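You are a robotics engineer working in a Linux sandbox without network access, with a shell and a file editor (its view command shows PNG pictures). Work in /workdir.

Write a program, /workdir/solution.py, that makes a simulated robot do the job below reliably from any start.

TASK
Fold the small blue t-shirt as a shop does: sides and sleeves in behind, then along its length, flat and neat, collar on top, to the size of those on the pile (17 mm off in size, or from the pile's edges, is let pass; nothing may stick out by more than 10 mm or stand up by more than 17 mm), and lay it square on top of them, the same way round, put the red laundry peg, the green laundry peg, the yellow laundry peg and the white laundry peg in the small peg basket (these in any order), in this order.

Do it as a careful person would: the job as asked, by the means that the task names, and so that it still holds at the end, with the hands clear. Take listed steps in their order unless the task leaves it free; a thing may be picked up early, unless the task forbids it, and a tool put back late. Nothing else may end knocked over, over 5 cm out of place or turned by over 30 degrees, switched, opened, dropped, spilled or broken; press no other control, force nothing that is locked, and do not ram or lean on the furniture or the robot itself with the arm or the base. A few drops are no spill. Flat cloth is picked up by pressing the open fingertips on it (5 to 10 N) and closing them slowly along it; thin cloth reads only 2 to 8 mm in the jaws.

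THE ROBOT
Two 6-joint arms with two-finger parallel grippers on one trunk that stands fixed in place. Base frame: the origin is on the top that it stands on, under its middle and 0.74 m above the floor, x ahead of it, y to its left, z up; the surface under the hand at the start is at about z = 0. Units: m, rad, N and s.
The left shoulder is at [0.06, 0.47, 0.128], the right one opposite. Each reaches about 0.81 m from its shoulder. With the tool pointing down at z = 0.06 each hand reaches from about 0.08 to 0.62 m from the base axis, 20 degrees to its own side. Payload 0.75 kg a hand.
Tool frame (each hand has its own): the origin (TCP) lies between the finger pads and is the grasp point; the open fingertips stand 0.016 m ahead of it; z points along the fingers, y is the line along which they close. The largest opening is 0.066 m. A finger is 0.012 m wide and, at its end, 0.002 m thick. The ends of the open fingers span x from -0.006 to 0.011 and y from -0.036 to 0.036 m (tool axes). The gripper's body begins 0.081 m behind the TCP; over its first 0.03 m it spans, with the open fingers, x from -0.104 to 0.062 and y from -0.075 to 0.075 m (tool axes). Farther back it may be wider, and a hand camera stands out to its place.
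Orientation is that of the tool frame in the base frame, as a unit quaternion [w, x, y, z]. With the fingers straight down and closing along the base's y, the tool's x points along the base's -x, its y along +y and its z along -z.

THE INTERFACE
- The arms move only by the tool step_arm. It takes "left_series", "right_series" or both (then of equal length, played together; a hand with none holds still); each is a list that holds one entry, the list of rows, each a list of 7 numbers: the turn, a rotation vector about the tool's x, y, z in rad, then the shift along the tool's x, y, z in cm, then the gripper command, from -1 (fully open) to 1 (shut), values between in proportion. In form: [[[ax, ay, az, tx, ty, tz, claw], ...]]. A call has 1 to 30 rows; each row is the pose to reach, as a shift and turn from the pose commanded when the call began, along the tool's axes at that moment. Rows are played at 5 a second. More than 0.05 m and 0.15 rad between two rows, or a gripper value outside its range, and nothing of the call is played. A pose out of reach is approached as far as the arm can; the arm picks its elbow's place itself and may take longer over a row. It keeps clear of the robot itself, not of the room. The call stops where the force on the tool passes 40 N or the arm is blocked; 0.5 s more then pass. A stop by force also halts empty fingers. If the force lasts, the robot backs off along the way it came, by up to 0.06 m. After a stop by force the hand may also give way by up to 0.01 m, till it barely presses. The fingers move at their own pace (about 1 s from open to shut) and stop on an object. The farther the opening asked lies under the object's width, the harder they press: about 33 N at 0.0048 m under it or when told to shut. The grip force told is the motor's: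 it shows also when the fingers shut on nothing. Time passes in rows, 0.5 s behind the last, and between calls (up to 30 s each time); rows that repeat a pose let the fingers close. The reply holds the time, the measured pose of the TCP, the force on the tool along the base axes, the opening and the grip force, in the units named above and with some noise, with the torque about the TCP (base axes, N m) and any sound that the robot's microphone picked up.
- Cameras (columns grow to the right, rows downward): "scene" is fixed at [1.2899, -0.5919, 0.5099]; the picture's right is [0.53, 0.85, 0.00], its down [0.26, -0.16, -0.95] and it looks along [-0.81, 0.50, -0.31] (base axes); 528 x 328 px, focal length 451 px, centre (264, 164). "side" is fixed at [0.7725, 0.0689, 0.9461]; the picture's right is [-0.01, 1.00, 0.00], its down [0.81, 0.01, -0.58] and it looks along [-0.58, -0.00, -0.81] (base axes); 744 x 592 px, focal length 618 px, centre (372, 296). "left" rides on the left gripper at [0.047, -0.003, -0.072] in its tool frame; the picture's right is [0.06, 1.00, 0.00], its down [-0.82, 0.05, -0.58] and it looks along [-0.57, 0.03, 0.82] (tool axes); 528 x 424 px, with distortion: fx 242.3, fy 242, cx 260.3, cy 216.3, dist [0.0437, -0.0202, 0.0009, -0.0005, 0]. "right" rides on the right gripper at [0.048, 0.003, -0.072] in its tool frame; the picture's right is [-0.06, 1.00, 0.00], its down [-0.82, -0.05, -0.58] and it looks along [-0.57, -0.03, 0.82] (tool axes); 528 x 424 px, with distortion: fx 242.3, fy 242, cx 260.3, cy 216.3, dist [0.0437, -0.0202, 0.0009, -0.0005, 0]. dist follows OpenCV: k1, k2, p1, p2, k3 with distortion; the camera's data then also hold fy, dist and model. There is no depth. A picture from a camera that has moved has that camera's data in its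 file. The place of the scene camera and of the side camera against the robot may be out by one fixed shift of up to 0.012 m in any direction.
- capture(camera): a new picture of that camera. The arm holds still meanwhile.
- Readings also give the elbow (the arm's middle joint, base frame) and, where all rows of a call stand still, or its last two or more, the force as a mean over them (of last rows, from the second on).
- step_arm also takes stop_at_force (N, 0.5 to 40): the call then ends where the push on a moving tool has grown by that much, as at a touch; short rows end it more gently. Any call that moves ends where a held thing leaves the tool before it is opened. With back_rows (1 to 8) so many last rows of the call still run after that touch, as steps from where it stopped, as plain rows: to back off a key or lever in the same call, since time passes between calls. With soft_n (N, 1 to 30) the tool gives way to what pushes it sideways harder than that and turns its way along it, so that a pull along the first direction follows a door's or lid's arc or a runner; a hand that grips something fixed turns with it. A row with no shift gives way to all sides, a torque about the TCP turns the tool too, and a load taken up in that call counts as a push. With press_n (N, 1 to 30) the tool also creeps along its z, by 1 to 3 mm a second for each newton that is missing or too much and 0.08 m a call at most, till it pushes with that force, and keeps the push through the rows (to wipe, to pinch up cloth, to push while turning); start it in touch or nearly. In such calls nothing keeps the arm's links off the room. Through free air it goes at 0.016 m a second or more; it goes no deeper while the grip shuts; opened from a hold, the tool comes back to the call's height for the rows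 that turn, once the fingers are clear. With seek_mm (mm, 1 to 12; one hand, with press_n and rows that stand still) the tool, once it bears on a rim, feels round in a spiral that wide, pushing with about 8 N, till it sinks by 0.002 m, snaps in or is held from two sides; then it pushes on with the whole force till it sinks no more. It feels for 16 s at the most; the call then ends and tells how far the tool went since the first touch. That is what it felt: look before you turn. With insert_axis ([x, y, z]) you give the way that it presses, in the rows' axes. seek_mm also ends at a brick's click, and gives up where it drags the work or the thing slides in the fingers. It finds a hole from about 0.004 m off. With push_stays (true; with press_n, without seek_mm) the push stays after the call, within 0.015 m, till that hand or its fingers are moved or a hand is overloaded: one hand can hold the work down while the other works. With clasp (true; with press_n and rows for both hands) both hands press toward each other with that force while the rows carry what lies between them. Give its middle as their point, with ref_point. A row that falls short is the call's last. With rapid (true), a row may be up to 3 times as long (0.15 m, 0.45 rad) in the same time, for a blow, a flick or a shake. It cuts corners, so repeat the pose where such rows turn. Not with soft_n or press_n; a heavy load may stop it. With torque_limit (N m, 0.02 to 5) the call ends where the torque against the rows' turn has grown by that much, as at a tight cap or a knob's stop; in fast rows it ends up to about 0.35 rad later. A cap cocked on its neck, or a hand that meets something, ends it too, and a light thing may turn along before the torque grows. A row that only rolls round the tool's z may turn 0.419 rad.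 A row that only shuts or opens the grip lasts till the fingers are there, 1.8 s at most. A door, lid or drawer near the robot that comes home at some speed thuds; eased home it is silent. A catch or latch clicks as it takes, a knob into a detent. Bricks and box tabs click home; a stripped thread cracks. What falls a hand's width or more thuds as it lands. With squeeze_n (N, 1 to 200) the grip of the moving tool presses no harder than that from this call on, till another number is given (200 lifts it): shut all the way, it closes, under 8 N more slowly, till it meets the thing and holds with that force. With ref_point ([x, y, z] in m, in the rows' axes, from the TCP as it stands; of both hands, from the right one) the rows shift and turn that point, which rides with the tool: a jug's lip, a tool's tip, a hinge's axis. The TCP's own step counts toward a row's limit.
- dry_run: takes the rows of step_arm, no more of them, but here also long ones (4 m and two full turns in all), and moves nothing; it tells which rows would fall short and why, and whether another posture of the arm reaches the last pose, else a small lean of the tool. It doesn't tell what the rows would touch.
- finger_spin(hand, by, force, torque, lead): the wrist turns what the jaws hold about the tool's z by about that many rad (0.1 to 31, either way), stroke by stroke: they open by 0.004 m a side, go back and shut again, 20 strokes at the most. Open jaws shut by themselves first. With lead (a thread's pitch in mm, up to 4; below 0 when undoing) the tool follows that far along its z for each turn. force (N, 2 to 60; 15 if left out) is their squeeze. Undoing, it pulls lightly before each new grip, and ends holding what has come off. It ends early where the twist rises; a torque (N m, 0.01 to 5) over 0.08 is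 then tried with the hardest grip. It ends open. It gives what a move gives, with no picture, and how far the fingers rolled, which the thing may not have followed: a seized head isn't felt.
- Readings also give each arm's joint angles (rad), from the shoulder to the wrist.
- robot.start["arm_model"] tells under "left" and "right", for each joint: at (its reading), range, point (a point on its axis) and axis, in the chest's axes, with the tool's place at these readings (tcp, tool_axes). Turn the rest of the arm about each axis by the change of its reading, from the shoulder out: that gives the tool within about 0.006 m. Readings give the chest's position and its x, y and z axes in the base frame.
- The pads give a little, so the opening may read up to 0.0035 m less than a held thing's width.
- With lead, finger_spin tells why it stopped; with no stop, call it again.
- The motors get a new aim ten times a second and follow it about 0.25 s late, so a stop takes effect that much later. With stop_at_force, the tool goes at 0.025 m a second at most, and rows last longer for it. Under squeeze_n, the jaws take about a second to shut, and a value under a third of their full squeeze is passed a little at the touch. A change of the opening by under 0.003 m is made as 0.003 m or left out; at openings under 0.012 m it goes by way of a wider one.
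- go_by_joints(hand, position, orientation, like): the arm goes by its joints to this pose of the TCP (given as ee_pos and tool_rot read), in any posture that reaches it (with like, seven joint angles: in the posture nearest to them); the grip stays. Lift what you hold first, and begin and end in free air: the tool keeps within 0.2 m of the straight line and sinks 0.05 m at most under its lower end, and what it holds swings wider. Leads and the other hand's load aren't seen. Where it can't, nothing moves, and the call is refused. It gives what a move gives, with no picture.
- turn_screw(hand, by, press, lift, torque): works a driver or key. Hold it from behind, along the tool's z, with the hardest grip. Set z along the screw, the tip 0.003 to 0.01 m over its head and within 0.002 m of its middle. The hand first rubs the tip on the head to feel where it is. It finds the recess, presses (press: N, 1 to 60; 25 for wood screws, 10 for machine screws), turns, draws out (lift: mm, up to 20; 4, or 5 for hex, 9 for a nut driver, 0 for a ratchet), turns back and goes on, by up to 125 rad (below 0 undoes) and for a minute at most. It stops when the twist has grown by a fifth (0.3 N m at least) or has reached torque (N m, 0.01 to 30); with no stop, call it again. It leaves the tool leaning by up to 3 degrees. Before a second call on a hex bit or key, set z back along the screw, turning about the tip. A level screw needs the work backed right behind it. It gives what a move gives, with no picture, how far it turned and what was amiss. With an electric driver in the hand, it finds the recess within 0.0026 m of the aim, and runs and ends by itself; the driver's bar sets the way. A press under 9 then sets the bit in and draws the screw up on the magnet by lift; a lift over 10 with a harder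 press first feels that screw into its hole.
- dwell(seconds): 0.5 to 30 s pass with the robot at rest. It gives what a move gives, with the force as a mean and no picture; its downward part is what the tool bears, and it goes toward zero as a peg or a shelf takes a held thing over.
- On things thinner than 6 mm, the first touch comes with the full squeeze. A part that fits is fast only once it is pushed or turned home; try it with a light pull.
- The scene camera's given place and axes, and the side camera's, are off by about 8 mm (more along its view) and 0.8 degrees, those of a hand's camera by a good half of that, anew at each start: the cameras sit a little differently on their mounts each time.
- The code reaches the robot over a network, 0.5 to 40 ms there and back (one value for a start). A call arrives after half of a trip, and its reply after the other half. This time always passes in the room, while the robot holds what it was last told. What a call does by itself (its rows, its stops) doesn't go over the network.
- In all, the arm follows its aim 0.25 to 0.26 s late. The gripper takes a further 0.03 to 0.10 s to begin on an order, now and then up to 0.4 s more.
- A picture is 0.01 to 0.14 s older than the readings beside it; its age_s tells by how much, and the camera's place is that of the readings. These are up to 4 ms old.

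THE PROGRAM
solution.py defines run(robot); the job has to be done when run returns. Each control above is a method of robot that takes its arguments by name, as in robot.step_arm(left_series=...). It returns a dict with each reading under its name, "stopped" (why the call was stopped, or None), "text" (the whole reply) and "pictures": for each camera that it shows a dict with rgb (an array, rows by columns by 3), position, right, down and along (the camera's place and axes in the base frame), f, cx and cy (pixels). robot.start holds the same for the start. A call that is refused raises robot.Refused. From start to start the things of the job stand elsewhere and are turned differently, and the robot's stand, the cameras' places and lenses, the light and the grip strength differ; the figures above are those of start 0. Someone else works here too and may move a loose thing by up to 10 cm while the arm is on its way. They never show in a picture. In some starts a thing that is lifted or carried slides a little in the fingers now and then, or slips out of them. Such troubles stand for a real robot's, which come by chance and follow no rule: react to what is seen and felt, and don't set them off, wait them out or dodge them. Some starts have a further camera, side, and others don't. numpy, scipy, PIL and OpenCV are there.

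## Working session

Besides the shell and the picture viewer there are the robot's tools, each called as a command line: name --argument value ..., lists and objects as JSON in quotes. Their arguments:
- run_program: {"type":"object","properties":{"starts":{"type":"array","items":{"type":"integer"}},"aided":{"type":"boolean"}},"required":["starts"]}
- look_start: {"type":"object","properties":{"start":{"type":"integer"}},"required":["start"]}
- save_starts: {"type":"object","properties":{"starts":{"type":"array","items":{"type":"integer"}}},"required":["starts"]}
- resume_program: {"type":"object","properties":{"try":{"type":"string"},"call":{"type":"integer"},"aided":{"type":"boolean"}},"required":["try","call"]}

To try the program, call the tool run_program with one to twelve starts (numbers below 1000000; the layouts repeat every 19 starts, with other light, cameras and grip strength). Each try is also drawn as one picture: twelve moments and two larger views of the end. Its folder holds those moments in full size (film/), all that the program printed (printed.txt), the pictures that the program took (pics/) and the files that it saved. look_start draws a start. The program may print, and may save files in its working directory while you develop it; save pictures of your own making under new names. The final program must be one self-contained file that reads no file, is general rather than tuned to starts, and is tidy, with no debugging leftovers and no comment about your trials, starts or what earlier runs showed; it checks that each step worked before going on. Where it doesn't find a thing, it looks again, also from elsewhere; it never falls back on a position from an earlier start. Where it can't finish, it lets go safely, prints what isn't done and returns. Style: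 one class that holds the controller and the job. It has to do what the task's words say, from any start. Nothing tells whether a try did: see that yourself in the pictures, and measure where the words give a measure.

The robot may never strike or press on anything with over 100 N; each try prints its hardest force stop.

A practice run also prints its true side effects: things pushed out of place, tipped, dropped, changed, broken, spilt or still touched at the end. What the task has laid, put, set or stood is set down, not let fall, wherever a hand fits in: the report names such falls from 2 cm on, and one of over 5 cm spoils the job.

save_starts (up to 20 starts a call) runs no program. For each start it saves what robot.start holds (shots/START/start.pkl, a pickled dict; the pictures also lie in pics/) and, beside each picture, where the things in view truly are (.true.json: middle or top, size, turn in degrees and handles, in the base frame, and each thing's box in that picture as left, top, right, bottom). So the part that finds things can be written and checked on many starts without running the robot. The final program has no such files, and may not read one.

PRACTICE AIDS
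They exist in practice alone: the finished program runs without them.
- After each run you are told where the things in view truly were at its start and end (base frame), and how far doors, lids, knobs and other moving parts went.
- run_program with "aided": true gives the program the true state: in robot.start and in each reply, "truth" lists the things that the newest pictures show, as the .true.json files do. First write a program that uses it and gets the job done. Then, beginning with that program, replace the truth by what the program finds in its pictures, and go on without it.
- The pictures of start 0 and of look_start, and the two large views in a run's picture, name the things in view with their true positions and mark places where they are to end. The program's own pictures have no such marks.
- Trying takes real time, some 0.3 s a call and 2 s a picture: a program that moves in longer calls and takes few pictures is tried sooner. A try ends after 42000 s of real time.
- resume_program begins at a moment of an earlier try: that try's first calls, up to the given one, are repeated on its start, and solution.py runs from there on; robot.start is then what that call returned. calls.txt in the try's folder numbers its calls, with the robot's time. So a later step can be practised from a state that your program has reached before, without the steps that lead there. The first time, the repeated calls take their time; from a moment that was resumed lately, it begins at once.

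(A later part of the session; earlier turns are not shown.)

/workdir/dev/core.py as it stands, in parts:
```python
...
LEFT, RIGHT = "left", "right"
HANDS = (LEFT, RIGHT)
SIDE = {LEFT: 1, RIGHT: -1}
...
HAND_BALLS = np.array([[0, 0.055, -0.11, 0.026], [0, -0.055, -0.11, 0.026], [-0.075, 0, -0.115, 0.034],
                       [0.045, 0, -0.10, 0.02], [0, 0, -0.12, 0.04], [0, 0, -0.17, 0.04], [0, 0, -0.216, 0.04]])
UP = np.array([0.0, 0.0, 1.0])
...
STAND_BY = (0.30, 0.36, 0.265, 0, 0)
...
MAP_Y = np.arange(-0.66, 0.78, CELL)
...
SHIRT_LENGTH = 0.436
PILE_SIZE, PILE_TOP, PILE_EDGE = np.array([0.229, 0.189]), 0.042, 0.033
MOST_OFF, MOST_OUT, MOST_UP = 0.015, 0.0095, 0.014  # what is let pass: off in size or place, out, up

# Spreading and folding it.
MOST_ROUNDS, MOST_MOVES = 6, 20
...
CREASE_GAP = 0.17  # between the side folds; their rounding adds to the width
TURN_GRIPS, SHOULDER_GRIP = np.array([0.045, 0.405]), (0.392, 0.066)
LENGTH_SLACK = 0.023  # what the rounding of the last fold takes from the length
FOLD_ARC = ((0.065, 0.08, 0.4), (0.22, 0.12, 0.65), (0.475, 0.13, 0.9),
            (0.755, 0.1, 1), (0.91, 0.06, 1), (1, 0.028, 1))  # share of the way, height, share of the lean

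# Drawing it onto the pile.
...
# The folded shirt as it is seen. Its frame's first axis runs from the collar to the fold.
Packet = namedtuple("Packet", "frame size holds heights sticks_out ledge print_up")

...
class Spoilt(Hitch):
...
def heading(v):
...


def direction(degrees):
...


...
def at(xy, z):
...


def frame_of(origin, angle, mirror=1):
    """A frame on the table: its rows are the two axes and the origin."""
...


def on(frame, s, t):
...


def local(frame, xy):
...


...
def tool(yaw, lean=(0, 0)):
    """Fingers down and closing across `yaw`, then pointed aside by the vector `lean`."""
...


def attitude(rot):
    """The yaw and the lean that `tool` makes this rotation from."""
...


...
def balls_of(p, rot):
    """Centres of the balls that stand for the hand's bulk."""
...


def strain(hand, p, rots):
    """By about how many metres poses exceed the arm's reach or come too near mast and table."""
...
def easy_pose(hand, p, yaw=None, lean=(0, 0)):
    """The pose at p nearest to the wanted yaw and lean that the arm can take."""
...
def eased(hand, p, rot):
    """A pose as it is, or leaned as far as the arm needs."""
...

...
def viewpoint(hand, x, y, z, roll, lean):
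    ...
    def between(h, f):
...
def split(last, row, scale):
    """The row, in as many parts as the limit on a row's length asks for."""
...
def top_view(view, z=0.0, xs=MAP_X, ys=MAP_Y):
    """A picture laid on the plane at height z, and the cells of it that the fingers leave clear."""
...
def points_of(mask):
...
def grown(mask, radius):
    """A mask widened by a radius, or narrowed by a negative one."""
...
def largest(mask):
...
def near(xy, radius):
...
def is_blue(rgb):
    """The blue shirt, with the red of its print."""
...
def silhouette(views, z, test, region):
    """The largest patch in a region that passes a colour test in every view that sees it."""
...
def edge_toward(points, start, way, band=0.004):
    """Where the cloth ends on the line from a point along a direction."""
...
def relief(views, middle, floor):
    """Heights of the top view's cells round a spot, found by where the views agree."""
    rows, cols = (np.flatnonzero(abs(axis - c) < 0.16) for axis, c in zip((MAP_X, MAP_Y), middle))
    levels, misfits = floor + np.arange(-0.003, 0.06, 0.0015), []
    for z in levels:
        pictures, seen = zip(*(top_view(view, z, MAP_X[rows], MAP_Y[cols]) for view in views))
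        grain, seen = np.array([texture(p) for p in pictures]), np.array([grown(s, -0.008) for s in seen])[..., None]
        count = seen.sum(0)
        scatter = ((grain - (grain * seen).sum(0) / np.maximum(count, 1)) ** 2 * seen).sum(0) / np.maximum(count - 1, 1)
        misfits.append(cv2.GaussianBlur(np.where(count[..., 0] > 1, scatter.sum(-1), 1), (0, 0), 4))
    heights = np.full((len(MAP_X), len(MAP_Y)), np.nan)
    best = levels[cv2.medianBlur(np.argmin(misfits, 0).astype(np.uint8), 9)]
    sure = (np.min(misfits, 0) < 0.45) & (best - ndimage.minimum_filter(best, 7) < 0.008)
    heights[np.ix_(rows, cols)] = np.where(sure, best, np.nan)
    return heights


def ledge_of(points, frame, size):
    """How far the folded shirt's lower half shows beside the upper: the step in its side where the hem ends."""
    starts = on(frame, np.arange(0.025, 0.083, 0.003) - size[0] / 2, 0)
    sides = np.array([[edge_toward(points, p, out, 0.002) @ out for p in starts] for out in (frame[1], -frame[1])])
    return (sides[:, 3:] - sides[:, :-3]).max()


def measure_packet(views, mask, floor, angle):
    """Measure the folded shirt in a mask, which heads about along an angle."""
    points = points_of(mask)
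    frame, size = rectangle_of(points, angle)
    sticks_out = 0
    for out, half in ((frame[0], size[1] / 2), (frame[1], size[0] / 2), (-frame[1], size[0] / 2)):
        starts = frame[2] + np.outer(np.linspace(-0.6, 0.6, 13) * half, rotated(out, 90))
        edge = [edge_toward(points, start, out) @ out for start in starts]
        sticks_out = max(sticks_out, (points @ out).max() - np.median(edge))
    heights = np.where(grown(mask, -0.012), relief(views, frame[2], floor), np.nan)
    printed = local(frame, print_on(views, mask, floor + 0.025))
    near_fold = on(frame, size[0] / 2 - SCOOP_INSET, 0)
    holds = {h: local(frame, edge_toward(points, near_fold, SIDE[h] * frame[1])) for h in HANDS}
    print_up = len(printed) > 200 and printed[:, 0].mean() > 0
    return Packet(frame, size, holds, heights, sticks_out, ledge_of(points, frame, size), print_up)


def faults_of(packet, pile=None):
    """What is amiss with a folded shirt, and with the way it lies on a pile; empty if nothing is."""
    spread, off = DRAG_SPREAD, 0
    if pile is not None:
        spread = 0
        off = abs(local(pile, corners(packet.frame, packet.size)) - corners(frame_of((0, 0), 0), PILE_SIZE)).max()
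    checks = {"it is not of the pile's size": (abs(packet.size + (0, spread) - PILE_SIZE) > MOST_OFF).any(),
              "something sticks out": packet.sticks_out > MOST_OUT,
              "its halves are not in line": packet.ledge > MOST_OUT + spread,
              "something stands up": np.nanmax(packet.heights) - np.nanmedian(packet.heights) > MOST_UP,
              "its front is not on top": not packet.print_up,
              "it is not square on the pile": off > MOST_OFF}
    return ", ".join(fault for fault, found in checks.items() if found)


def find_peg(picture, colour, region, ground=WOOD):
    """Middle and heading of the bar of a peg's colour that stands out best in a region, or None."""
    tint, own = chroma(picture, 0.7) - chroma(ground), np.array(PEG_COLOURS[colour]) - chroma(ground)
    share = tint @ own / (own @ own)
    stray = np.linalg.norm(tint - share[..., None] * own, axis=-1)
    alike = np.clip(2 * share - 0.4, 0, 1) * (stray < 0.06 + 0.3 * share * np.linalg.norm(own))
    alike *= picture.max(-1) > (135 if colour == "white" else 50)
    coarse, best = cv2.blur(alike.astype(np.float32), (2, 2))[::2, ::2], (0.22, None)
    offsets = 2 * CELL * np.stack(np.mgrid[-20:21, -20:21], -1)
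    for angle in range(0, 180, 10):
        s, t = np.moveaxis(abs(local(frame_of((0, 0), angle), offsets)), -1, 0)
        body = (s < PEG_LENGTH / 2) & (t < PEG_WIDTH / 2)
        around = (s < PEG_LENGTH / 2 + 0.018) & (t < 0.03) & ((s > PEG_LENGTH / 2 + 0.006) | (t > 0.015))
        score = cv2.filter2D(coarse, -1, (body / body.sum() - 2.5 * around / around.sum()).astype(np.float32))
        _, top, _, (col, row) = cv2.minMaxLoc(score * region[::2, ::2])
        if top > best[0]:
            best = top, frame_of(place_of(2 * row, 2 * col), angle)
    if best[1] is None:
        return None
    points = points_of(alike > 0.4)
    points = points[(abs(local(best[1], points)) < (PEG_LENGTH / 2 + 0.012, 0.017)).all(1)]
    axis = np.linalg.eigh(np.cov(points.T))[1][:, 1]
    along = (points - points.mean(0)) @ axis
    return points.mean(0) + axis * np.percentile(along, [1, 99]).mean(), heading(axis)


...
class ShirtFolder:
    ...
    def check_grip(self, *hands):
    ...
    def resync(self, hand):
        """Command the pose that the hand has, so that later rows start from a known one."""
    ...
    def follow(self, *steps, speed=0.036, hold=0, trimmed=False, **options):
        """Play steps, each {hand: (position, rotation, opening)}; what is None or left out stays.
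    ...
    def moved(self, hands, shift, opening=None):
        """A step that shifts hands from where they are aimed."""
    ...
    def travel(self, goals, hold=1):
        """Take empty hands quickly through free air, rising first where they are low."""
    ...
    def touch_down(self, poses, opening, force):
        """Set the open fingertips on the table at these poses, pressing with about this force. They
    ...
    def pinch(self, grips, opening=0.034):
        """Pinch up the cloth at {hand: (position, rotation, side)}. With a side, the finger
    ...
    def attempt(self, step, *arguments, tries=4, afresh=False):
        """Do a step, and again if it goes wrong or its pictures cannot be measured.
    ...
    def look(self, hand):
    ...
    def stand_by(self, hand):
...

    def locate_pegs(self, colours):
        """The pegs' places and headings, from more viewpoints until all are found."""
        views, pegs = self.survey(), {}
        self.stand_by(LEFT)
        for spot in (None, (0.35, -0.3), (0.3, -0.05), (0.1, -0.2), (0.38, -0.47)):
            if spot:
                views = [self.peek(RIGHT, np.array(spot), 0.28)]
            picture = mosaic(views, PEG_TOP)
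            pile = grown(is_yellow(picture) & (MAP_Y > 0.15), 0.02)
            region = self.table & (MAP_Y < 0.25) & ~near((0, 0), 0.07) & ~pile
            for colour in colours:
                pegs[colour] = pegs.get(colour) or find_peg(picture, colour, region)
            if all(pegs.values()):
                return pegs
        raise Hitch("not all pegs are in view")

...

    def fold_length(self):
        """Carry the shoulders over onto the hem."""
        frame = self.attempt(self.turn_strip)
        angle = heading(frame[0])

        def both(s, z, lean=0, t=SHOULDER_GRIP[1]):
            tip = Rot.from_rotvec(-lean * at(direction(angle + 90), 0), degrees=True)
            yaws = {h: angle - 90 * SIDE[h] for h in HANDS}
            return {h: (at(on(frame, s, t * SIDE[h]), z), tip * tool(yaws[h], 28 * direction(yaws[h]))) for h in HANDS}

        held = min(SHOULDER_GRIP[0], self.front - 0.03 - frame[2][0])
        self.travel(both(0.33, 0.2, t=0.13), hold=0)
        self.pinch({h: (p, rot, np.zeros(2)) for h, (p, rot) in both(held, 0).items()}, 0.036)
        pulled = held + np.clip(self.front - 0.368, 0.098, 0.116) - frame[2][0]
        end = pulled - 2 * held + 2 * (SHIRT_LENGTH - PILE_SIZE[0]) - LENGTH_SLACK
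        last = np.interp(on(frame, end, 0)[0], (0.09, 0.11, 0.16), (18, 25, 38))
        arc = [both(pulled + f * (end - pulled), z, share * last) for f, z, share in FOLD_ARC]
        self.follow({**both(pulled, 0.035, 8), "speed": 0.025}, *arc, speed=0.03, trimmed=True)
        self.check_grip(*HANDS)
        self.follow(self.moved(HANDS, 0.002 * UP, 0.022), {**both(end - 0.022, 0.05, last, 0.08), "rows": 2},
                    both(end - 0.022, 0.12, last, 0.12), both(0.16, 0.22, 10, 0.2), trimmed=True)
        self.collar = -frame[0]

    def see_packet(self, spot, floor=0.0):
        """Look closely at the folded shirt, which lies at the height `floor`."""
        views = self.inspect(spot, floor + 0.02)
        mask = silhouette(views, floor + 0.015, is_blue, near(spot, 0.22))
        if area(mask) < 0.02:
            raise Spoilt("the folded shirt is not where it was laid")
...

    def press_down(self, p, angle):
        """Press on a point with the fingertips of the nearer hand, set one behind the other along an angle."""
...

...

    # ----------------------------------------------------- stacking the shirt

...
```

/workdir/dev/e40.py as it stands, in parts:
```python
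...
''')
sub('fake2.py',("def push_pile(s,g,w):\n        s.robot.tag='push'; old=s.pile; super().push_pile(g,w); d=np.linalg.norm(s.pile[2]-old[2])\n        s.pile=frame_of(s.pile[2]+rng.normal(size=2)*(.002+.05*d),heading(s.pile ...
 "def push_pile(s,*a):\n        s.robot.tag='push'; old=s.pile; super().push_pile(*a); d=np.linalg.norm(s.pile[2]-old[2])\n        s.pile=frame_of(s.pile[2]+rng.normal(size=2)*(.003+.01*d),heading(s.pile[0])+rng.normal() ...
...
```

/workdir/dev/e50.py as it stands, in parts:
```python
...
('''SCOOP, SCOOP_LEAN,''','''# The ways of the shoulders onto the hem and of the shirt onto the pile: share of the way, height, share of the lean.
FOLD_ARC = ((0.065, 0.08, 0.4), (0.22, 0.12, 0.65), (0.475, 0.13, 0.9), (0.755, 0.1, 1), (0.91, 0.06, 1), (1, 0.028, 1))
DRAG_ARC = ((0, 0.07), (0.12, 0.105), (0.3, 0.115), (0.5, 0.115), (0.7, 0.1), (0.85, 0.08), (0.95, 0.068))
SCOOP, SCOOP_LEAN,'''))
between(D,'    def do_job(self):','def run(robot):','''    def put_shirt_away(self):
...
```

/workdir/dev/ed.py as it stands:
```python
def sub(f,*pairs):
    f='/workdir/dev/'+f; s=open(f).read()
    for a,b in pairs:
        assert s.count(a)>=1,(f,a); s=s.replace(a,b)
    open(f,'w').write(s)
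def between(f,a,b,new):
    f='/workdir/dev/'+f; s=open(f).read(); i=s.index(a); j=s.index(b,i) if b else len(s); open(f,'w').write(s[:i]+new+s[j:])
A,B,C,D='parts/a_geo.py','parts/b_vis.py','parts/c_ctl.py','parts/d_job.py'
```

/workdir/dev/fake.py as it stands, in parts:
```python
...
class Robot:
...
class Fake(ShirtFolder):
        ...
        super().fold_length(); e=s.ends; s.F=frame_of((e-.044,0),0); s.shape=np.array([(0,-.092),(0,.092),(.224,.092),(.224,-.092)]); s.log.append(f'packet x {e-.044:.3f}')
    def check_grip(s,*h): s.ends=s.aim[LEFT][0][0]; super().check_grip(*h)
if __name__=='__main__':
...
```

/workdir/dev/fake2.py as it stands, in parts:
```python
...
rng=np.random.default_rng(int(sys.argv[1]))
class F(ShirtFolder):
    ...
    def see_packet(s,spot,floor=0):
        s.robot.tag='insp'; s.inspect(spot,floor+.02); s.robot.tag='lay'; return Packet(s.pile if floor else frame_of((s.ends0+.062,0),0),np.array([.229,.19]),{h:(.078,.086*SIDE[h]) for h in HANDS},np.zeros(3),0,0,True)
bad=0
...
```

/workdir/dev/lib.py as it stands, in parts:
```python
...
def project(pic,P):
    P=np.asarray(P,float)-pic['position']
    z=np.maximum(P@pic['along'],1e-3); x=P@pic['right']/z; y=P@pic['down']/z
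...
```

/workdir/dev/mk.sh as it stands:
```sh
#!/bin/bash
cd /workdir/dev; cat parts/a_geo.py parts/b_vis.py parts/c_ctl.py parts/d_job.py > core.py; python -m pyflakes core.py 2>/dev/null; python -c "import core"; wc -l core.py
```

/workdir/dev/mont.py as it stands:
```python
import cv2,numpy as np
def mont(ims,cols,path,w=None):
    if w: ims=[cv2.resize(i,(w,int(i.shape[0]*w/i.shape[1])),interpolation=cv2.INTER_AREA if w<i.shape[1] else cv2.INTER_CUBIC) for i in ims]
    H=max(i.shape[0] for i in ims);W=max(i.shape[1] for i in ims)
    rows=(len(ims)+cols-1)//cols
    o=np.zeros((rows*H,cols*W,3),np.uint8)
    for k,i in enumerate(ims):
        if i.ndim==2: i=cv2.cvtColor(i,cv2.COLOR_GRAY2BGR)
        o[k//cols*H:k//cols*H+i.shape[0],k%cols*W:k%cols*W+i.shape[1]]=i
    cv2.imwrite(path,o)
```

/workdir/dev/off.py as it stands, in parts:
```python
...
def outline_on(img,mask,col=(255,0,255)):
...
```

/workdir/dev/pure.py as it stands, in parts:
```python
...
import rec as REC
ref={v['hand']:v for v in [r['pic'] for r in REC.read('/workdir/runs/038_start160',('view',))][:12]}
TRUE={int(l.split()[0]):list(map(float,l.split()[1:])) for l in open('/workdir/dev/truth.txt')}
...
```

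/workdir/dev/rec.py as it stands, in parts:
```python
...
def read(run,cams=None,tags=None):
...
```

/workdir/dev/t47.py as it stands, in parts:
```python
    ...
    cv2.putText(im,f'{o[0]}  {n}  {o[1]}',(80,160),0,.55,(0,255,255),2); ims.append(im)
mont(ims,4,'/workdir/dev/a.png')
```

```bash
cd /workdir; cat > dev/t52.py <<'E'
import re,glob,ast,numpy as np
for run in sorted(glob.glob('/workdir/runs/03[78]*')):
    L=open(run+'/log.txt').read().splitlines(); fr=None
    for i,l in enumerate(L):
        if l.startswith('<< turn_strip'): fr=l.split('frame')[1]
        if 'SNAP turn_strip' in l: a=l; ia=i
        if 'SNAP fold_length' in l:
            g=lambda l:(np.array(ast.literal_eval(l.split(' oc')[1].split(' n')[0])),1000*np.array(ast.literal_eval(l.split(' n')[-1])))
            (c0,n0),(c1,n1)=g(a),g(l)
            st=[x for x in L[ia:i] if ' step ' in x and '| l' in x and '| r' in x]; held=[x for x in st if all(float(w)<12 for w in re.findall(r' w([\d.]+)',x))]
            pk=next((x for x in L[i:] if x.startswith('<< see_packet') or x.startswith('!! see_packet')),'')
            print(run[-3:],'%-16s'%fr,'neck y %3.0f>%3.0f'%(n0[1],n1[1]),'hem d',(c1-c0)[:2,:2].mean(0).round().astype(int),'w',[re.findall(r' w([\d.]+)',x) for x in (held[0],held[-1])],'e',re.findall(r' e(\[.*?\])',held[-1]),pk[15:].split('heights')[0])
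E
python3 dev/t52.py | tr -d "'"
```

```text
138 [61,0]@2.0       neck y  19> 14 hem d [48  0] w [[3.2, 2.9], [3.0, 2.7]] e [[2,1,3], [2,0,3]] Pframe[188,3]@0.9 [214,177] 
139 [63,5]@-1.5      neck y  15> 37 hem d [46 12] w [[4.2, 4.2], [4.2, 3.6]] e [[1,-2,4], [0,2,1]] Pframe[174,12]@-3.6 [240,175] 
140 [61,-3]@3.0      neck y  13>-11 hem d [37 14] w [[2.3, 2.7], [2.3, 2.5]] e [[4,-2,3], [-1,1,3]] Pframe[181,4]@-1.3 [218,182] 
140 [68,4]@2.0       neck y  12> -3 hem d [38 16] w [[4.0, 4.1], [3.8, 4.0]] e [[1,0,3], [1,0,6]] Pframe[176,13]@-0.0 [228,179] 
140 [64,0]@-1.5      neck y   1> 13 hem d [ 48 -11] w [[4.9, 3.1], [4.9, 3.1]] e [[0,0,6], [0,0,3]]  Pframe[181,-8]@2.2 [230,174] 
141 [58,-6]@1.5      neck y -25>-22 hem d [48  1] w [[4.0, 2.5], [4.0, 2.2]] e [[2,1,3], [3,2,3]] Pframe[168,-5]@4.1 [233,172] 
142 [69,1]@0.5       neck y -13>-26 hem d [43  8] w [[4.0, 2.2], [4.0, 2.2]] e [[0,0,5], [1,3,7]] Pframe[180,5]@1.1 [224,171] 
143 [65,1]@-3.5      neck y  -2> 24 hem d [46  4] w [[4.0, 2.5], [4.2, 2.5]] e [[-1,-4,3], [0,1,2]] Pframe[179,-1]@-2.6 [232,179] 
144 [75,1]@0.0       neck y -11>  4 hem d [32 -7] w [[6.3, 1.7], [5.9, 1.7]] e [[0,-2,3], [1,1,6]] Pframe[181,-2]@3.5 [226,177] 
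145 [66,1]@-1.5      neck y  22> 40 hem d [39 16] w [[3.9, 2.8], [3.9, 2.7]] e [[1,-2,4], [1,0,3]] Pframe[173,7]@-5.9 [234,171] 
145 [65,3]@-3.5      neck y   3> 41 hem d [41  4] w [[3.9, 1.1], [3.9, 1.1]] e [[1,-1,5], [2,1,4]] Pframe[182,6]@-1.1 [223,171] 
146 [70,3]@1.0       neck y   5> 14 hem d [43 10] w [[3.8, 2.4], [3.8, 2.4]] e [[2,1,5], [1,1,3]] Pframe[189,10]@1.1 [216,170] 
147 [68,0]@0.0       neck y -30>-28 hem d [46 18] w [[4.1, 2.3], [4.1, 2.3]] e [[3,-2,5], [0,-3,4]] Pframe[185,10]@-0.2 [225,186] 
147 [65,-3]@2.0      neck y   2> -2 hem d [45 10] w [[4.7, 4.0], [4.7, 3.8]] e [[2,2,4], [-1,-3,6]] Pframe[175,4]@-0.4 [235,169] 
148 [57,-6]@2.0      neck y  -8>-31 hem d [37  6] w [[3.7, 1.8], [3.7, 1.8]] e [[3,-2,9], [2,0,5]] Pframe[163,2]@2.4 [230,172] 
149 [64,-2]@-1.5     neck y  -3> 13 hem d [ 47 -16] w [[4.0, 3.9], [4.0, 3.8]] e [[1,-3,4], [0,3,3]] Pframe[177,-9]@1.1 [231,184] 
149 [63,-4]@1.5      neck y -16>-19 hem d [47 13] w [[4.6, 2.0], [4.6, 2.0]] e [[0,-4,3], [1,2,6]] Pframe[182,1]@1.6 [227,177] 
150 [66,1]@0.9       neck y -10>-12 hem d [48 -5] w [[4.4, 1.9], [4.2, 1.9]] e [[0,-3,2], [5,3,4]] Pframe[183,5]@2.0 [231,176] 
151 [64,4]@-0.2      neck y -17> -6 hem d [42 15] w [[3.2, 2.2], [3.2, 2.2]] e [[1,1,7], [1,1,2]] Pframe[178,14]@-1.8 [226,188] 
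152 [61,-3]@-0.6     neck y  -7>  5 hem d [50 12] w [[3.2, 4.7], [3.2, 2.9]] e [[1,-1,5], [2,2,3]] Pframe[176,6]@-0.8 [236,180] 
153 [68,0]@1.1       neck y -13>-23 hem d [44 -2] w [[2.8, 2.0], [2.8, 2.0]] e [[0,-2,4], [0,0,5]] Pframe[181,0]@1.5 [232,172] 
153 [71,3]@-1.9      neck y  10> 15 hem d [40  0] w [[1.9, 4.0], [1.9, 3.8]] e [[1,-2,5], [2,0,3]]  Pframe[184,-4]@-3.9 [231,179] 
154 [54,-3]@1.9      neck y  -9>-26 hem d [57 -6] w [[2.4, 2.4], [2.2, 2.2]] e [[3,-1,5], [1,2,4]] Pframe[183,-4]@4.5 [228,181] 
155 [61,-1]@1.9      neck y  -1> -9 hem d [44 18] w [[3.1, 2.6], [3.1, 2.6]] e [[1,1,4], [1,1,3]] Pframe[175,16]@2.5 [234,187] 
156 [65,2]@0.6       neck y  13> -4 hem d [46 -4] w [[3.8, 4.2], [3.5, 3.8]] e [[3,-2,7], [4,0,4]] Pframe[182,3]@0.8 [230,186] 
157 [62,4]@0.2       neck y -13>-23 hem d [ 52 -12] w [[4.1, 3.3], [4.1, 3.3]] e [[0,-2,4], [1,0,0]] Pframe[180,2]@4.7 [234,186] 
158 [69,1]@0.4       neck y  -9>-13 hem d [43  6] w [[4.5, 3.6], [4.3, 3.6]] e [[3,0,3], [1,2,5]] Pframe[180,7]@-2.7 [230,183] 
159 [58,-3]@1.9      neck y   1>-19 hem d [44  4] w [[2.2, 3.3], [2.2, 3.0]] e [[1,0,2], [-2,0,3]] Pframe[177,-7]@-3.4 [223,185] 
160 [55,-2]@1.7      neck y  -6>-22 hem d [44 17] w [[4.3, 2.8], [4.0, 2.5]] e [[2,0,4], [-1,2,4]] Pframe[166,10]@4.0 [233,184] 
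161 [68,0]@1.3       neck y   3>-16 hem d [40  8] w [[3.7, 3.7], [3.7, 3.3]] e [[3,-1,3], [-1,1,6]] Pframe[177,4]@-4.1 [224,185] 
161 [70,0]@-1.4      neck y -10> -7 hem d [34 -9] w [[5.2, 2.6], [3.3, 2.6]] e [[0,-1,4], [0,0,3]] Pframe[180,-6]@3.3 [228,180] 
```

```bash
cd /workdir; cat > dev/t53.py <<'E'
from st import *
G={r['tag'][-1]:r['pic'] for r in REC.read('/workdir/runs/038_start160',('hand',))}
frame=frame_of((.062,0),0); angle=0
def both(s,z,lean=0,t=SHOULDER_GRIP[1]):
    tip=Rot.from_rotvec(-lean*at(direction(angle+90),0),degrees=True); yaws={h:angle-90*SIDE[h] for h in HANDS}
    return {h:(at(on(frame,s,t*SIDE[h]),z),tip*tool(yaws[h],28*direction(yaws[h]))) for h in HANDS}
held=.392; pulled=held+.116-.062; end=pulled-2*held+2*(SHIRT_LENGTH-PILE_SIZE[0])-LENGTH_SLACK; last=np.interp(on(frame,end,0)[0],(0.09,0.11,0.16),(18,25,38)); print(pulled+.062,end+.062,last)
ims=[]
for f,z,lean in ((.22,.12,.65*last),(.475,.13,.9*last),(.475,.13,8),(.6,.125,10),(.6,.125,last),(.755,.1,last)):
    p,rot=both(pulled+f*(end-pulled),z,lean)[LEFT]; v=dict(G['l']); v['position']=p+rot.apply(v['lens']); v['axes']=rot.as_matrix()@v['mount']
    im=v['rgb'][:,:,::-1].copy(); outline_on(im,v['clear']==0,(0,255,0))
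    for x in (.11,.15,.19):
        P=np.array([[x,y,.006] for y in np.linspace(-.09,.09,19)],np.float32)
        for i,q in enumerate(project(v,P)): cv2.circle(im,tuple(np.clip(q,-999,999).astype(int).tolist()),5 if i in(0,9,18) else 2,(0,0,255) if x==.11 else (255,0,255),-1)
    cv2.putText(im,f'{f} {z} {lean:.0f}',(200,400),0,.6,(0,255,255),2); ims.append(im)
mont(ims,3,'/workdir/dev/a.png')
for dy in (0,.015,.03,.045):
    frame=frame_of((.062,dy),0); print(dy,[[round(float(strain(h,*st[h])),3) for h in HANDS] for st in (both(end,.028,last),both(end-.022,.05,last,.08),both(end-.022,.12,last,.12))])
E
cd dev; python3 t53.py
```

```text
0.508 0.11499999999999996 26.29999999999999
0 [[0.003, 0.003], [0.004, 0.004], [0.0, 0.0]]
0.015 [[0.0, 0.012], [0.0, 0.017], [0.0, 0.0]]
0.03 [[0.0, 0.02], [0.0, 0.029], [0.0, 0.0]]
0.045 [[0.0, 0.024], [0.0, 0.039], [0.0, 0.008]]
```

View /workdir/dev/a.png

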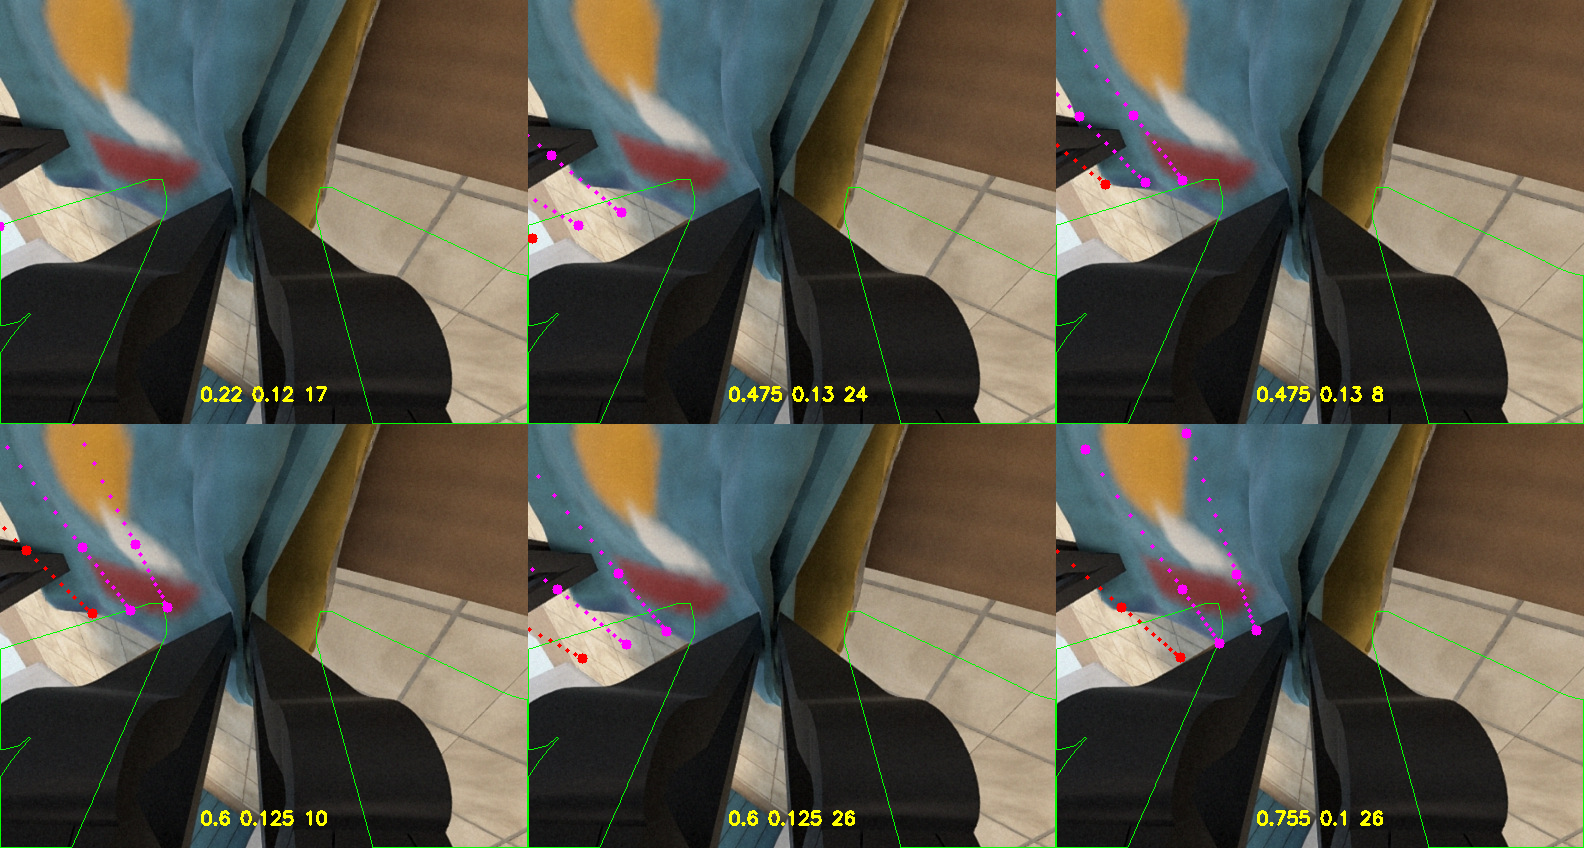

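```bash
cd /workdir/dev; cat > e60.py <<'E'
from ed import *
sub(A,('''FOLD_ARC = ((0.065, 0.08, 0.4), (0.22, 0.12, 0.65), (0.475, 0.13, 0.9),
            (0.755, 0.1, 1), (0.91, 0.06, 1), (1, 0.028, 1))  # share of the way, height, share of the lean
''','''FOLD_ARC = ((0.065, 0.08, 0.4), (0.22, 0.12, 0.65), (0.475, 0.13, 0.9), (0.755, 0.1, 1),
            (0.82, 0.082, 1), (0.91, 0.06, 1), (1, 0.028, 1))  # share of the way, height, share of the lean
'''),
('sticks_out ledge print_up','sticks_out ledges print_up'),
('''MOST_OFF, MOST_OUT, MOST_UP = 0.015, 0.0095, 0.014  # what is let pass: off in size or place, out, up
''','''MOST_OFF, MOST_OUT, MOST_UP = 0.015, 0.0095, 0.014  # what is let pass: off in size or place, out, up
NEAT_LEDGE = 0.0055  # how far the lower half may show beside the upper before that is put right
'''))
sub(B,('''    heights[np.ix_(rows, cols)] = np.where(sure, best, np.nan)''','''    heights[np.ix_(rows, cols)] = np.where(grown(sure, -0.0045), best, np.nan)'''),
('''    alike *= picture.max(-1) > (135 if colour == "white" else 50)''','''    alike *= picture[..., 0] > 135 if colour == "white" else picture.max(-1) > 50'''),
('''    return Packet(frame, size, holds, heights, sticks_out, ledge_of(points, frame, size), print_up)''',
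'''    footprint = points_of(silhouette(views, floor, is_blue, grown(mask, 0.015)))
    ledges = {h: ledge_of(footprint, frame, size[0], SIDE[h] * frame[1]) for h in HANDS}
    return Packet(frame, size, holds, heights, sticks_out, ledges, print_up)'''),
('''packet.ledge > MOST_OUT + spread,''','''pile is not None and max(packet.ledges.values()) > MOST_OUT,'''))
between(B,'def ledge_of(','def measure_packet','''def ledge_of(points, frame, length, out):
    """How far the folded shirt's lower half shows beside the upper on one side: the step
    where the hem ends, less the slope that the rounded shoulder has before it."""
    starts = on(frame, np.arange(0.016, 0.086, 0.003) - length / 2, 0)
    side = np.array([edge_toward(points, start, out, 0.001) @ out for start in starts])
    return (side[6:] - side[2:-4] - 1.5 * np.maximum(side[2:-4] - side[:-6], 0)).max()


''')
f=C if 'def locate_pegs' in open(C).read() else D
sub(f,('''            region = self.table & (MAP_Y < 0.25) & ~near((0, 0), 0.07) & ~pile
''','''            shirt = ndimage.binary_fill_holes(grown(grown(is_blue(picture), -0.014), 0.014))
            region = self.table & (MAP_Y < 0.25) & ~near((0, 0), 0.07) & ~pile & ~shirt
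'''))
between(D,'    def fold_length(','    def see_packet(','''    def see_middle(self, spot, across):
        """The point midway between the cloth's sides next to a spot; each hand sees the side that is under it."""
        sides = []
        for h in HANDS:
            cloth = largest(is_blue(top_view(self.look(h), 0.005)[0]) & near(spot, 0.14))
            sides.append(edge_toward(points_of(cloth), spot, SIDE[h] * across, 0.008))
        return np.mean(sides, 0) if abs(np.linalg.norm(sides[0] - sides[1]) - CREASE_GAP) < 0.04 else spot

    def fold_length(self):
        """Draw the shirt away from the mast by its shoulders, and carry these over onto the hem.
        The hem swings aside meanwhile, so the last of the way is aimed at where it is seen."""
        frame = self.attempt(self.turn_strip)

        def both(s, z, lean=0, t=SHOULDER_GRIP[1]):
            tip, step = Rot.from_rotvec(-lean * at(frame[1], 0), degrees=True), {}
            for h in HANDS:
                spot, inward = on(frame, s, t * SIDE[h]), -SIDE[h] * frame[1]
                slant = 28 + 350 * max(0.064 - SIDE[h] * spot[1], 0) * (spot[0] < 0.17)
                step[h] = at(spot, z), tip * tool(heading(inward), slant * inward)
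            return step

        def arc(part):
            return [both(pulled + f * (end - pulled), z, share * last) for f, z, share in part]

        held = min(SHOULDER_GRIP[0], self.front - 0.03 - frame[2][0])
        self.travel(both(0.33, 0.2, t=0.13), hold=0)
        self.pinch({h: (p, rot, np.zeros(2)) for h, (p, rot) in both(held, 0).items()}, 0.036)
        pulled = held + np.clip(self.front - 0.368, 0.098, 0.116) - frame[2][0]
        end = pulled - 2 * held + 2 * (SHIRT_LENGTH - PILE_SIZE[0]) - LENGTH_SLACK
        last = np.interp(on(frame, end, 0)[0], (0.09, 0.11, 0.16), (18, 25, 38))
        self.follow({**both(pulled, 0.035, 8), "speed": 0.025}, *arc(FOLD_ARC[:-2]), speed=0.03, hold=1, trimmed=True)
        self.check_grip(*HANDS)
        swing = local(frame, self.see_middle(on(frame, pulled - held + 0.016, 0), frame[1]))[1]
        angle = heading(frame[0]) - 2 * np.degrees(swing / held)
        frame = frame_of(on(frame, end, swing) - end * direction(angle), angle)
        self.follow(*arc(FOLD_ARC[-2:]), speed=0.03, trimmed=True)
        self.check_grip(*HANDS)
        self.follow(self.moved(HANDS, 0.002 * UP, 0.022), {**both(end - 0.022, 0.05, last, 0.08), "rows": 2},
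                    both(end - 0.022, 0.12, last, 0.12), both(0.16, 0.22, 10, 0.2), trimmed=True)
        self.collar = -frame[0]

''')
between(D,'    def press_down(','    # ----------------------------------------------------- stacking','''    def press_on(self, p, angle, force):
        """Press on a point with the fingertips of the nearer hand, one behind the other along an angle."""
        hand, other = HANDS if p[1] > -0.02 else HANDS[::-1]
        self.stand_by(other)
        self.touch_down({hand: easy_pose(hand, p, angle - 90 * SIDE[hand])}, 0.024, force)
        return hand

    def flatten(self, packet, floor):
        """Press down what stands up on the folded shirt; tells whether there was anything."""
        heights, limit = packet.heights.copy(), min(np.nanmedian(packet.heights) + 0.011, floor + 0.034)
        for _ in range(3):
            if np.nanmax(heights) > limit:
                bump = points_of(largest(heights > np.nanmax(heights) - 0.002)).mean(0)
                hand = self.press_on(at(bump, floor + 0.012), heading(packet.frame[0]), 8)
                self.follow({hand: (None,)}, hold=2, trimmed=True)
                self.follow(self.moved([hand], 0.07 * UP), trimmed=True)
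                heights[near(bump, 0.035)] = np.nan
        return np.nanmax(packet.heights) > limit

    def line_up(self, packet, floor):
        """Stroke the upper half over to where the lower half shows beside it; tells whether it did show."""
        ledge, side = max((packet.ledges[h], SIDE[h]) for h in HANDS)
        if ledge < NEAT_LEDGE:
            return False
        spot = on(packet.frame, 0.06 - packet.size[0] / 2, side * (packet.size[1] / 2 - ledge - 0.028))
        hand = self.press_on(at(spot, floor + 0.012), heading(packet.frame[0]), 5)
        stroke = at(min(ledge + 0.003, 0.025) * side * packet.frame[1], 0)
        self.follow(self.moved([hand], stroke), speed=0.005, hold=1, trimmed=True, press_n=3)
        self.follow(self.moved([hand], 0.09 * UP), trimmed=True)
        self.resync(hand)
        return True

    def smooth(self, spot, floor):
        """Put right what can be on the folded shirt, and tell how it lies then.
        Its halves are lined up only on the pile, as on the bare table they slide together."""
        packet = self.see_packet(spot, floor)
        for mend in (self.line_up, self.flatten) if floor else (self.flatten,):
            for _ in range(3):
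                if not mend(packet, floor):
                    break
                packet = self.see_packet(packet.frame[2], floor)
        return packet

''')
E
python3 e60.py; bash mk.sh; awk 'length>120' core.py; head -40 ../runs/038_start160/solution.py | cut -c1-200; cat fake.py | head -40 | cut -c1-220
```

```text
1781 core.py
import sys; sys.path.insert(0,'/workdir/dev')
from devx import *
def run(robot):
    c=Dev(robot); c.cap=10000
    def job():
        c.do_job()
        if c.stacked: c.see_packet(c.pile[2],PILE_TOP); c.stand_by(LEFT)
    c.go(job)
"""kinematic dry run of the job over the 19 layouts with scripted cloth"""
import sys,json,glob,traceback; sys.path.insert(0,'/workdir/dev')
import core; from core import *
np.set_printoptions(precision=3,suppress=True,linewidth=200)
from off import cell,mont
ims=[]
def truth(n):
    T={}
    for f in glob.glob(f'/workdir/shots/{n}/pics/*.true.json'):
        d=json.load(open(f)); d=d if isinstance(d,list) else next(v for v in d.values() if isinstance(v,list))
        for t in d:
            if 'centre' in t: T[t['name']]=t
    T.setdefault('folded yellow t-shirt',dict(centre=[.27+.005*n,.56-.012*n,0],yaw=90+[-30,18,0][n%3]))
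    return T
class Robot:
    class Refused(Exception): pass
    def __init__(s):
        s.P={LEFT:(np.array([.396,.469,.19]),tool(0)),RIGHT:(np.array([.28,-.31,.34]),tool(0))}; s.w={h:.066 for h in HANDS}; s.held=.003; s.clock=0; s.worst={}; s.where={}; s.tag=''; s.start=s.reply()
    def reply(s):
        r=dict(stopped=None,text='',clock=s.clock)
        for h in HANDS:
            p,rot=s.P[h]; x,y,z,w=rot.as_quat(); low=p[2]-abs(rot.apply([0,1,0])[2])*s.w[h]/2
            r.update({h+'_ee_pos':p-FINGERTIP*rot.apply(UP),h+'_tool_rot':np.array([w,x,y,z]),h+'_gripper_width':s.w[h],h+'_gripper_force':0,h+'_ft_force':np.array([0,0,max(0,2500*(.003-low))]),h+'_joint angles':np.zeros
        return r
    def go_by_joints(s,**k): return s.reply()
    def step_arm(s,rapid=False,stop_at_force=None,press_n=None,**k):
        for key,(rows,) in k.items():
            h=key[:-7]; p0,r0=s.P[h]; t0=p0-FINGERTIP*r0.apply(UP); last=np.zeros(6); assert len(rows)<=30
            for row in rows:
                row=np.array(row); sc=3 if rapid else 1
                assert np.linalg.norm(row[3:6]-last[3:])<=5*sc,('shift',s.tag); assert (Rot.from_rotvec(last[:3]).inv()*Rot.from_rotvec(row[:3])).magnitude()<=.15*sc,('turn',s.tag); last=row[:6]
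                rot=r0*Rot.from_rotvec(row[:3]); p=t0+r0.apply(row[3:6]/100)+FINGERTIP*rot.apply(UP); s.check(h,p,rot)
            s.P[h]=p,rot; s.w[h]=max(s.held,(1-row[6])*.033)
        s.clock+=len(rows)*.2+.5
        if min(np.linalg.norm(a-b)-ra-rb for a,ra in zip(balls_of(*s.P[LEFT]),HAND_BALLS[:,3]) for b,rb in zip(balls_of(*s.P[RIGHT]),HAND_BALLS[:,3]))<.01: s.worst[s.tag,'both','hands']=1
        return s.reply()
    def check(s,h,p,rot):
        for k,v in limits(h,p,rot).items():
            if v>s.worst.get((s.tag,h[0],k),0): s.worst[s.tag,h[0],k]=round(float(v),3); s.where[s.tag,h[0],k]=np.round(p,2).tolist(),np.round(stance_of(h,p,rot)).tolist()
def limits(h,p,rot):
```

```bash
cd /workdir/dev; python3 - <<'E'
from ed import *
sub('fake2.py',("np.zeros(3),0,0,True)","np.zeros(3),0,{h:rng.uniform(0,.02)*(s.__dict__.setdefault('k',[]).append(floor) or sum(s.k)<.19) for h in HANDS},True)"),
("    def check_grip(","    def see_middle(s,spot,across): return spot+float(__import__('os').environ.get('SW',0))*across\n    def check_grip("))
E
sed -n 40,50p fake.py | cut -c1-330; for sw in 0 0.025 -0.025; do echo SW $sw; SW=$sw timeout 180 python3 fake2.py 1 v | sed -E 's/^([0-9]+ [0-9.]+).*\|/\1/' | grep -E "FAIL|len|lay" | head -8 | cut -c1-200; done
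```

```text
def limits(h,p,rot):
    q,span=joints_of(h,p,rot); B=balls_of(p,rot); R=HAND_BALLS[:,3]; w,sh=B[-1,:2],SHOULDER[h][:2]; f=np.clip(-(w-sh)@sh/((w-sh)@(w-sh)),0,1)
    return dict(span=span-.59,near=.18-span,pitchlo=.15-q[4],pitchhi=q[4]-2.17,twist=abs(q[3])-2.2,roll=abs(q[5])-2.98,mast=(R+.028-np.hypot(B[:,0],B[:,1])).max(),arm=.06-np.linalg.norm(sh+f*(w-sh)),table=(R-B[:,2]).max(),
                basket=((R+.053-B[:,2])*(np.linalg.norm(B[:,:2]-BASKET_PARK,axis=1)<.095+R*.7)).max())
def poly(P):
    m=np.zeros((len(MAP_X),len(MAP_Y)),np.uint8); cv2.fillPoly(m,[np.round((P-(MAP_X[0],MAP_Y[0]))/CELL)[:,::-1].astype(np.int32)],1); return m>0
class Fake(ShirtFolder):
    def __init__(s,n):
        s.n=n; s.T=truth(n); super().__init__(Robot()); s.friction={h:np.zeros(6)+1e-9 for h in HANDS}; s.sag={h:np.zeros(6) for h in HANDS}; s.log=[]
        s.pegs={c:(np.array(s.T[c+' laundry peg']['centre'][:2]),s.T[c+' laundry peg']['yaw']) for c in PEG_COLOURS}; s.bk=np.array(s.T['small peg basket']['centre'][:2])
        s.F=frame_of(s.T['small blue t-shirt']['centre'][:2],0); s.shape=np.array([(0,-.11),(.04,-.1),(.12,0),(.05,.1),(-.08,.03)]); s.up=n%2==0; s.k=0
SW 0
lay_on_pile: the fingers do not hold all layers
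lay_on_pile: the fingers do not hold all layers
lay_on_pile: the fingers do not hold all layers
lay_on_pile: the fingers do not hold all layers
lay_on_pile: the fingers do not hold all layers
lay_on_pile: the fingers do not hold all layers
40 0.51 lay.l.span 0.012
lay_on_pile: the fingers do not hold all layers
SW 0.025
lay_on_pile: the fingers do not hold all layers
lay_on_pile: the fingers do not hold all layers
38 0.51 len.r.mast 0.014
lay_on_pile: the fingers do not hold all layers
lay_on_pile: the fingers do not hold all layers
39 0.52 len.r.mast 0.014 lay.l.span 0.011
lay_on_pile: the fingers do not hold all layers
lay_on_pile: the fingers do not hold all layers
SW -0.025
lay_on_pile: the fingers do not hold all layers
lay_on_pile: the fingers do not hold all layers
38 0.51 len.l.mast 0.014
lay_on_pile: the fingers do not hold all layers
lay_on_pile: the fingers do not hold all layers
39 0.52 len.l.mast 0.014
lay_on_pile: the fingers do not hold all layers
lay_on_pile: the fingers do not hold all layers
```

```bash
cd /workdir/dev; cat > t54.py <<'E'
from off import *
held=.392
for front in (.51,.47):
  for sw in (0,.01,.02,.03):
    frame=frame_of((np.clip(front-.455,.054,.075),0),0); held=min(.392,front-.03-frame[2][0]); pulled=held+np.clip(front-.368,.098,.116)-frame[2][0]; end=pulled-2*held+2*(SHIRT_LENGTH-PILE_SIZE[0])-LENGTH_SLACK; last=np.interp(on(frame,end,0)[0],(0.09,0.11,0.16),(18,25,38))
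    angle=-2*np.degrees(sw/held); frame=frame_of(on(frame,end,sw)-end*direction(angle),angle)
    def pose(s,z,lean,t,slant,h=RIGHT):
        tip=Rot.from_rotvec(-lean*at(frame[1],0),degrees=True); inward=-SIDE[h]*frame[1]; return at(on(frame,s,t*SIDE[h]),z),tip*tool(heading(inward),slant*inward)
    def gap(p,rot):
        B=balls_of(p,rot); g=np.hypot(B[:,0],B[:,1])-HAND_BALLS[:,3]; return '%3.0f#%d'%(1000*g.min(),g.argmin())
    print(front,sw,'x %.3f last %.0f'%(on(frame,end,0)[0],last),*[f'| {dl},{ds}: {gap(*pose(end,.028,last+dl,.066,28+ds))} {gap(*pose(end-.022,.05,last+dl,.08,28+ds))}' for dl,ds in ((0,0),(0,8),(0,16),(-6,0),(-12,0),(-6,8))])
E
python3 t54.py; grep -l OOR ../runs/03[78]*/log.txt | wc -l; grep -h TEXT ../runs/0[23]*/log.txt | grep -o -i -E "(itself|own body|robot)[^.]{0,80}" | sort | uniq -c | head
```

```text
0.51 0 x 0.115 last 26 | 0,0:  42#2  41#2 | 0,8:  57#2  59#2 | 0,16:  73#2  77#2 | -6,0:  52#2  48#2 | -12,0:  63#2  56#2 | -6,8:  65#2  64#2
0.51 0.01 x 0.115 last 26 | 0,0:  32#2  27#2 | 0,8:  44#2  44#2 | 0,16:  60#2  62#2 | -6,0:  43#2  35#2 | -12,0:  55#2  44#2 | -6,8:  54#2  50#2
0.51 0.02 x 0.115 last 26 | 0,0:  22#2  13#2 | 0,8:  32#2  29#2 | 0,16:  46#2  46#2 | -6,0:  35#2  22#2 | -12,0:  48#2  33#2 | -6,8:  43#2  36#2
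0.51 0.03 x 0.115 last 26 | 0,0:  15#2  -0#2 | 0,8:  21#2  14#2 | 0,16:  33#2  31#2 | -6,0:  28#2  11#2 | -12,0:  42#2  23#2 | -6,8:  33#2  22#2
0.47 0 x 0.107 last 24 | 0,0:  40#2  40#2 | 0,8:  55#2  58#2 | 0,16:  72#2  76#2 | -6,0:  50#2  46#2 | -12,0:  61#2  54#2 | -6,8:  64#2  63#2
0.47 0.01 x 0.107 last 24 | 0,0:  30#2  26#2 | 0,8:  43#2  43#2 | 0,16:  58#2  61#2 | -6,0:  41#2  33#2 | -12,0:  53#2  43#2 | -6,8:  52#2  49#2
0.47 0.02 x 0.107 last 24 | 0,0:  20#2  12#2 | 0,8:  30#2  28#2 | 0,16:  45#2  46#2 | -6,0:  32#2  21#2 | -12,0:  45#2  31#2 | -6,8:  41#2  35#2
0.47 0.03 x 0.107 last 24 | 0,0:  12#2  -2#2 | 0,8:  19#2  13#2 | 0,16:  31#2  30#2 | -6,0:  25#2   9#2 | -12,0:  39#2  21#2 | -6,8:  31#2  21#2
0
```

```bash
cd /workdir/dev; python3 - <<'E'
from ed import *
sub(D,('''            tip, step = Rot.from_rotvec(-lean * at(frame[1], 0), degrees=True), {}
            for h in HANDS:
                spot, inward = on(frame, s, t * SIDE[h]), -SIDE[h] * frame[1]
                slant = 28 + 350 * max(0.064 - SIDE[h] * spot[1], 0) * (spot[0] < 0.17)
                step[h] = at(spot, z), tip * tool(heading(inward), slant * inward)
            return step
''','''            tip, step = Rot.from_rotvec(-lean * at(frame[1], 0), degrees=True), {}
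            for h in HANDS:
                inward = -SIDE[h] * frame[1]
                step[h] = eased(h, at(on(frame, s, t * SIDE[h]), z), tip * tool(heading(inward), 28 * inward))
            return step
'''))
E
bash mk.sh; cat > t55.py <<'E'
from fake import *
class F(ShirtFolder):
    def __init__(s,front,sw,a):
        super().__init__(Robot()); s.friction={h:np.zeros(6)+1e-9 for h in HANDS}; s.sag={h:np.zeros(6) for h in HANDS}; s.front=front; s.sw=sw; s.a=a; s.L=[]
        s.travel({h:viewpoint(h,*STAND_BY) for h in HANDS}); s.L=[]
    def turn_strip(s): return frame_of((np.clip(s.front-.455,.054,.075),0),s.a)
    def see_middle(s,spot,across): return spot+s.sw*across
    def pinch(s,g,o): s.L.append({h:g[h][:2] for h in g}); k=len(s.L); super().pinch(g,o); del s.L[k:]
    def follow(s,*steps,**k):
        s.L+=[st for st in steps if all(h in st and len(st[h])>1 and st[h][1] is not None for h in HANDS)]; super().follow(*steps,**k)
for front,sw,a in ((.47,0,0),(.535,0,5),(.51,0,0),(.51,.012,0),(.51,.025,0)):
    c=F(front,sw,a); c.fold_length()
    for h in HANDS: print(front,sw,h[0],*['%d/%d,%d'%(attitude(st[h][1])[0],*attitude(st[h][1])[1]) for st in c.L[1:]],c.robot.worst)
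E
python3 t55.py
```

```text
1780 core.py
0.47 0 l -90/0,-27 -91/7,-28 -92/8,-28 -93/14,-28 -95/19,-28 -96/21,-28 -96/21,-28 -96/21,-28 -96/22,-33 -96/22,-33 -96/21,-28 -92/9,-28 {}
0.47 0 r 89/0,27 91/7,28 92/8,28 93/14,28 95/19,28 96/21,28 96/21,28 96/21,28 96/22,33 96/22,33 96/21,28 92/9,28 {}
0.535 0 l -85/2,-27 -86/9,-27 -87/12,-27 -89/18,-26 -90/24,-26 -91/26,-26 -91/26,-26 -91/26,-26 -91/27,-31 -91/26,-31 -91/26,-26 -87/11,-27 {}
0.535 0 r 95/-2,27 96/4,28 97/7,28 99/13,29 100/19,30 101/21,30 101/21,30 101/21,30 101/21,30 101/21,30 101/21,30 97/6,28 {}
0.51 0 l -90/0,-27 -91/7,-28 -92/9,-28 -94/15,-28 -95/21,-28 -96/24,-28 -96/24,-28 -96/24,-28 -96/19,-27 -96/24,-33 -96/24,-28 -92/9,-28 {}
0.51 0 r 89/0,27 91/7,28 92/9,28 94/15,28 95/21,28 96/24,28 96/24,28 96/24,28 96/23,33 96/24,33 96/24,28 92/9,28 {}
0.51 0.012 l -90/0,-27 -91/7,-28 -92/9,-28 -94/15,-28 -95/21,-28 -96/24,-28 -96/24,-28 -100/22,-30 -100/22,-30 -100/22,-30 -100/22,-30 -96/7,-28 {}
0.51 0.012 r 89/0,27 91/7,28 92/9,28 94/15,28 95/21,28 96/24,28 96/24,28 93/25,27 93/17,33 93/23,37 93/25,27 88/10,27 {}
0.51 0.025 l -90/0,-27 -91/7,-28 -92/9,-28 -94/15,-28 -95/21,-28 -96/24,-28 -96/24,-28 -103/20,-31 -103/20,-31 -103/20,-31 -103/20,-31 -99/5,-29 {}
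0.51 0.025 r 89/0,27 91/7,28 92/9,28 94/15,28 95/21,28 96/24,28 96/24,28 89/27,25 89/15,34 89/8,30 89/27,30 85/12,26 {}
```

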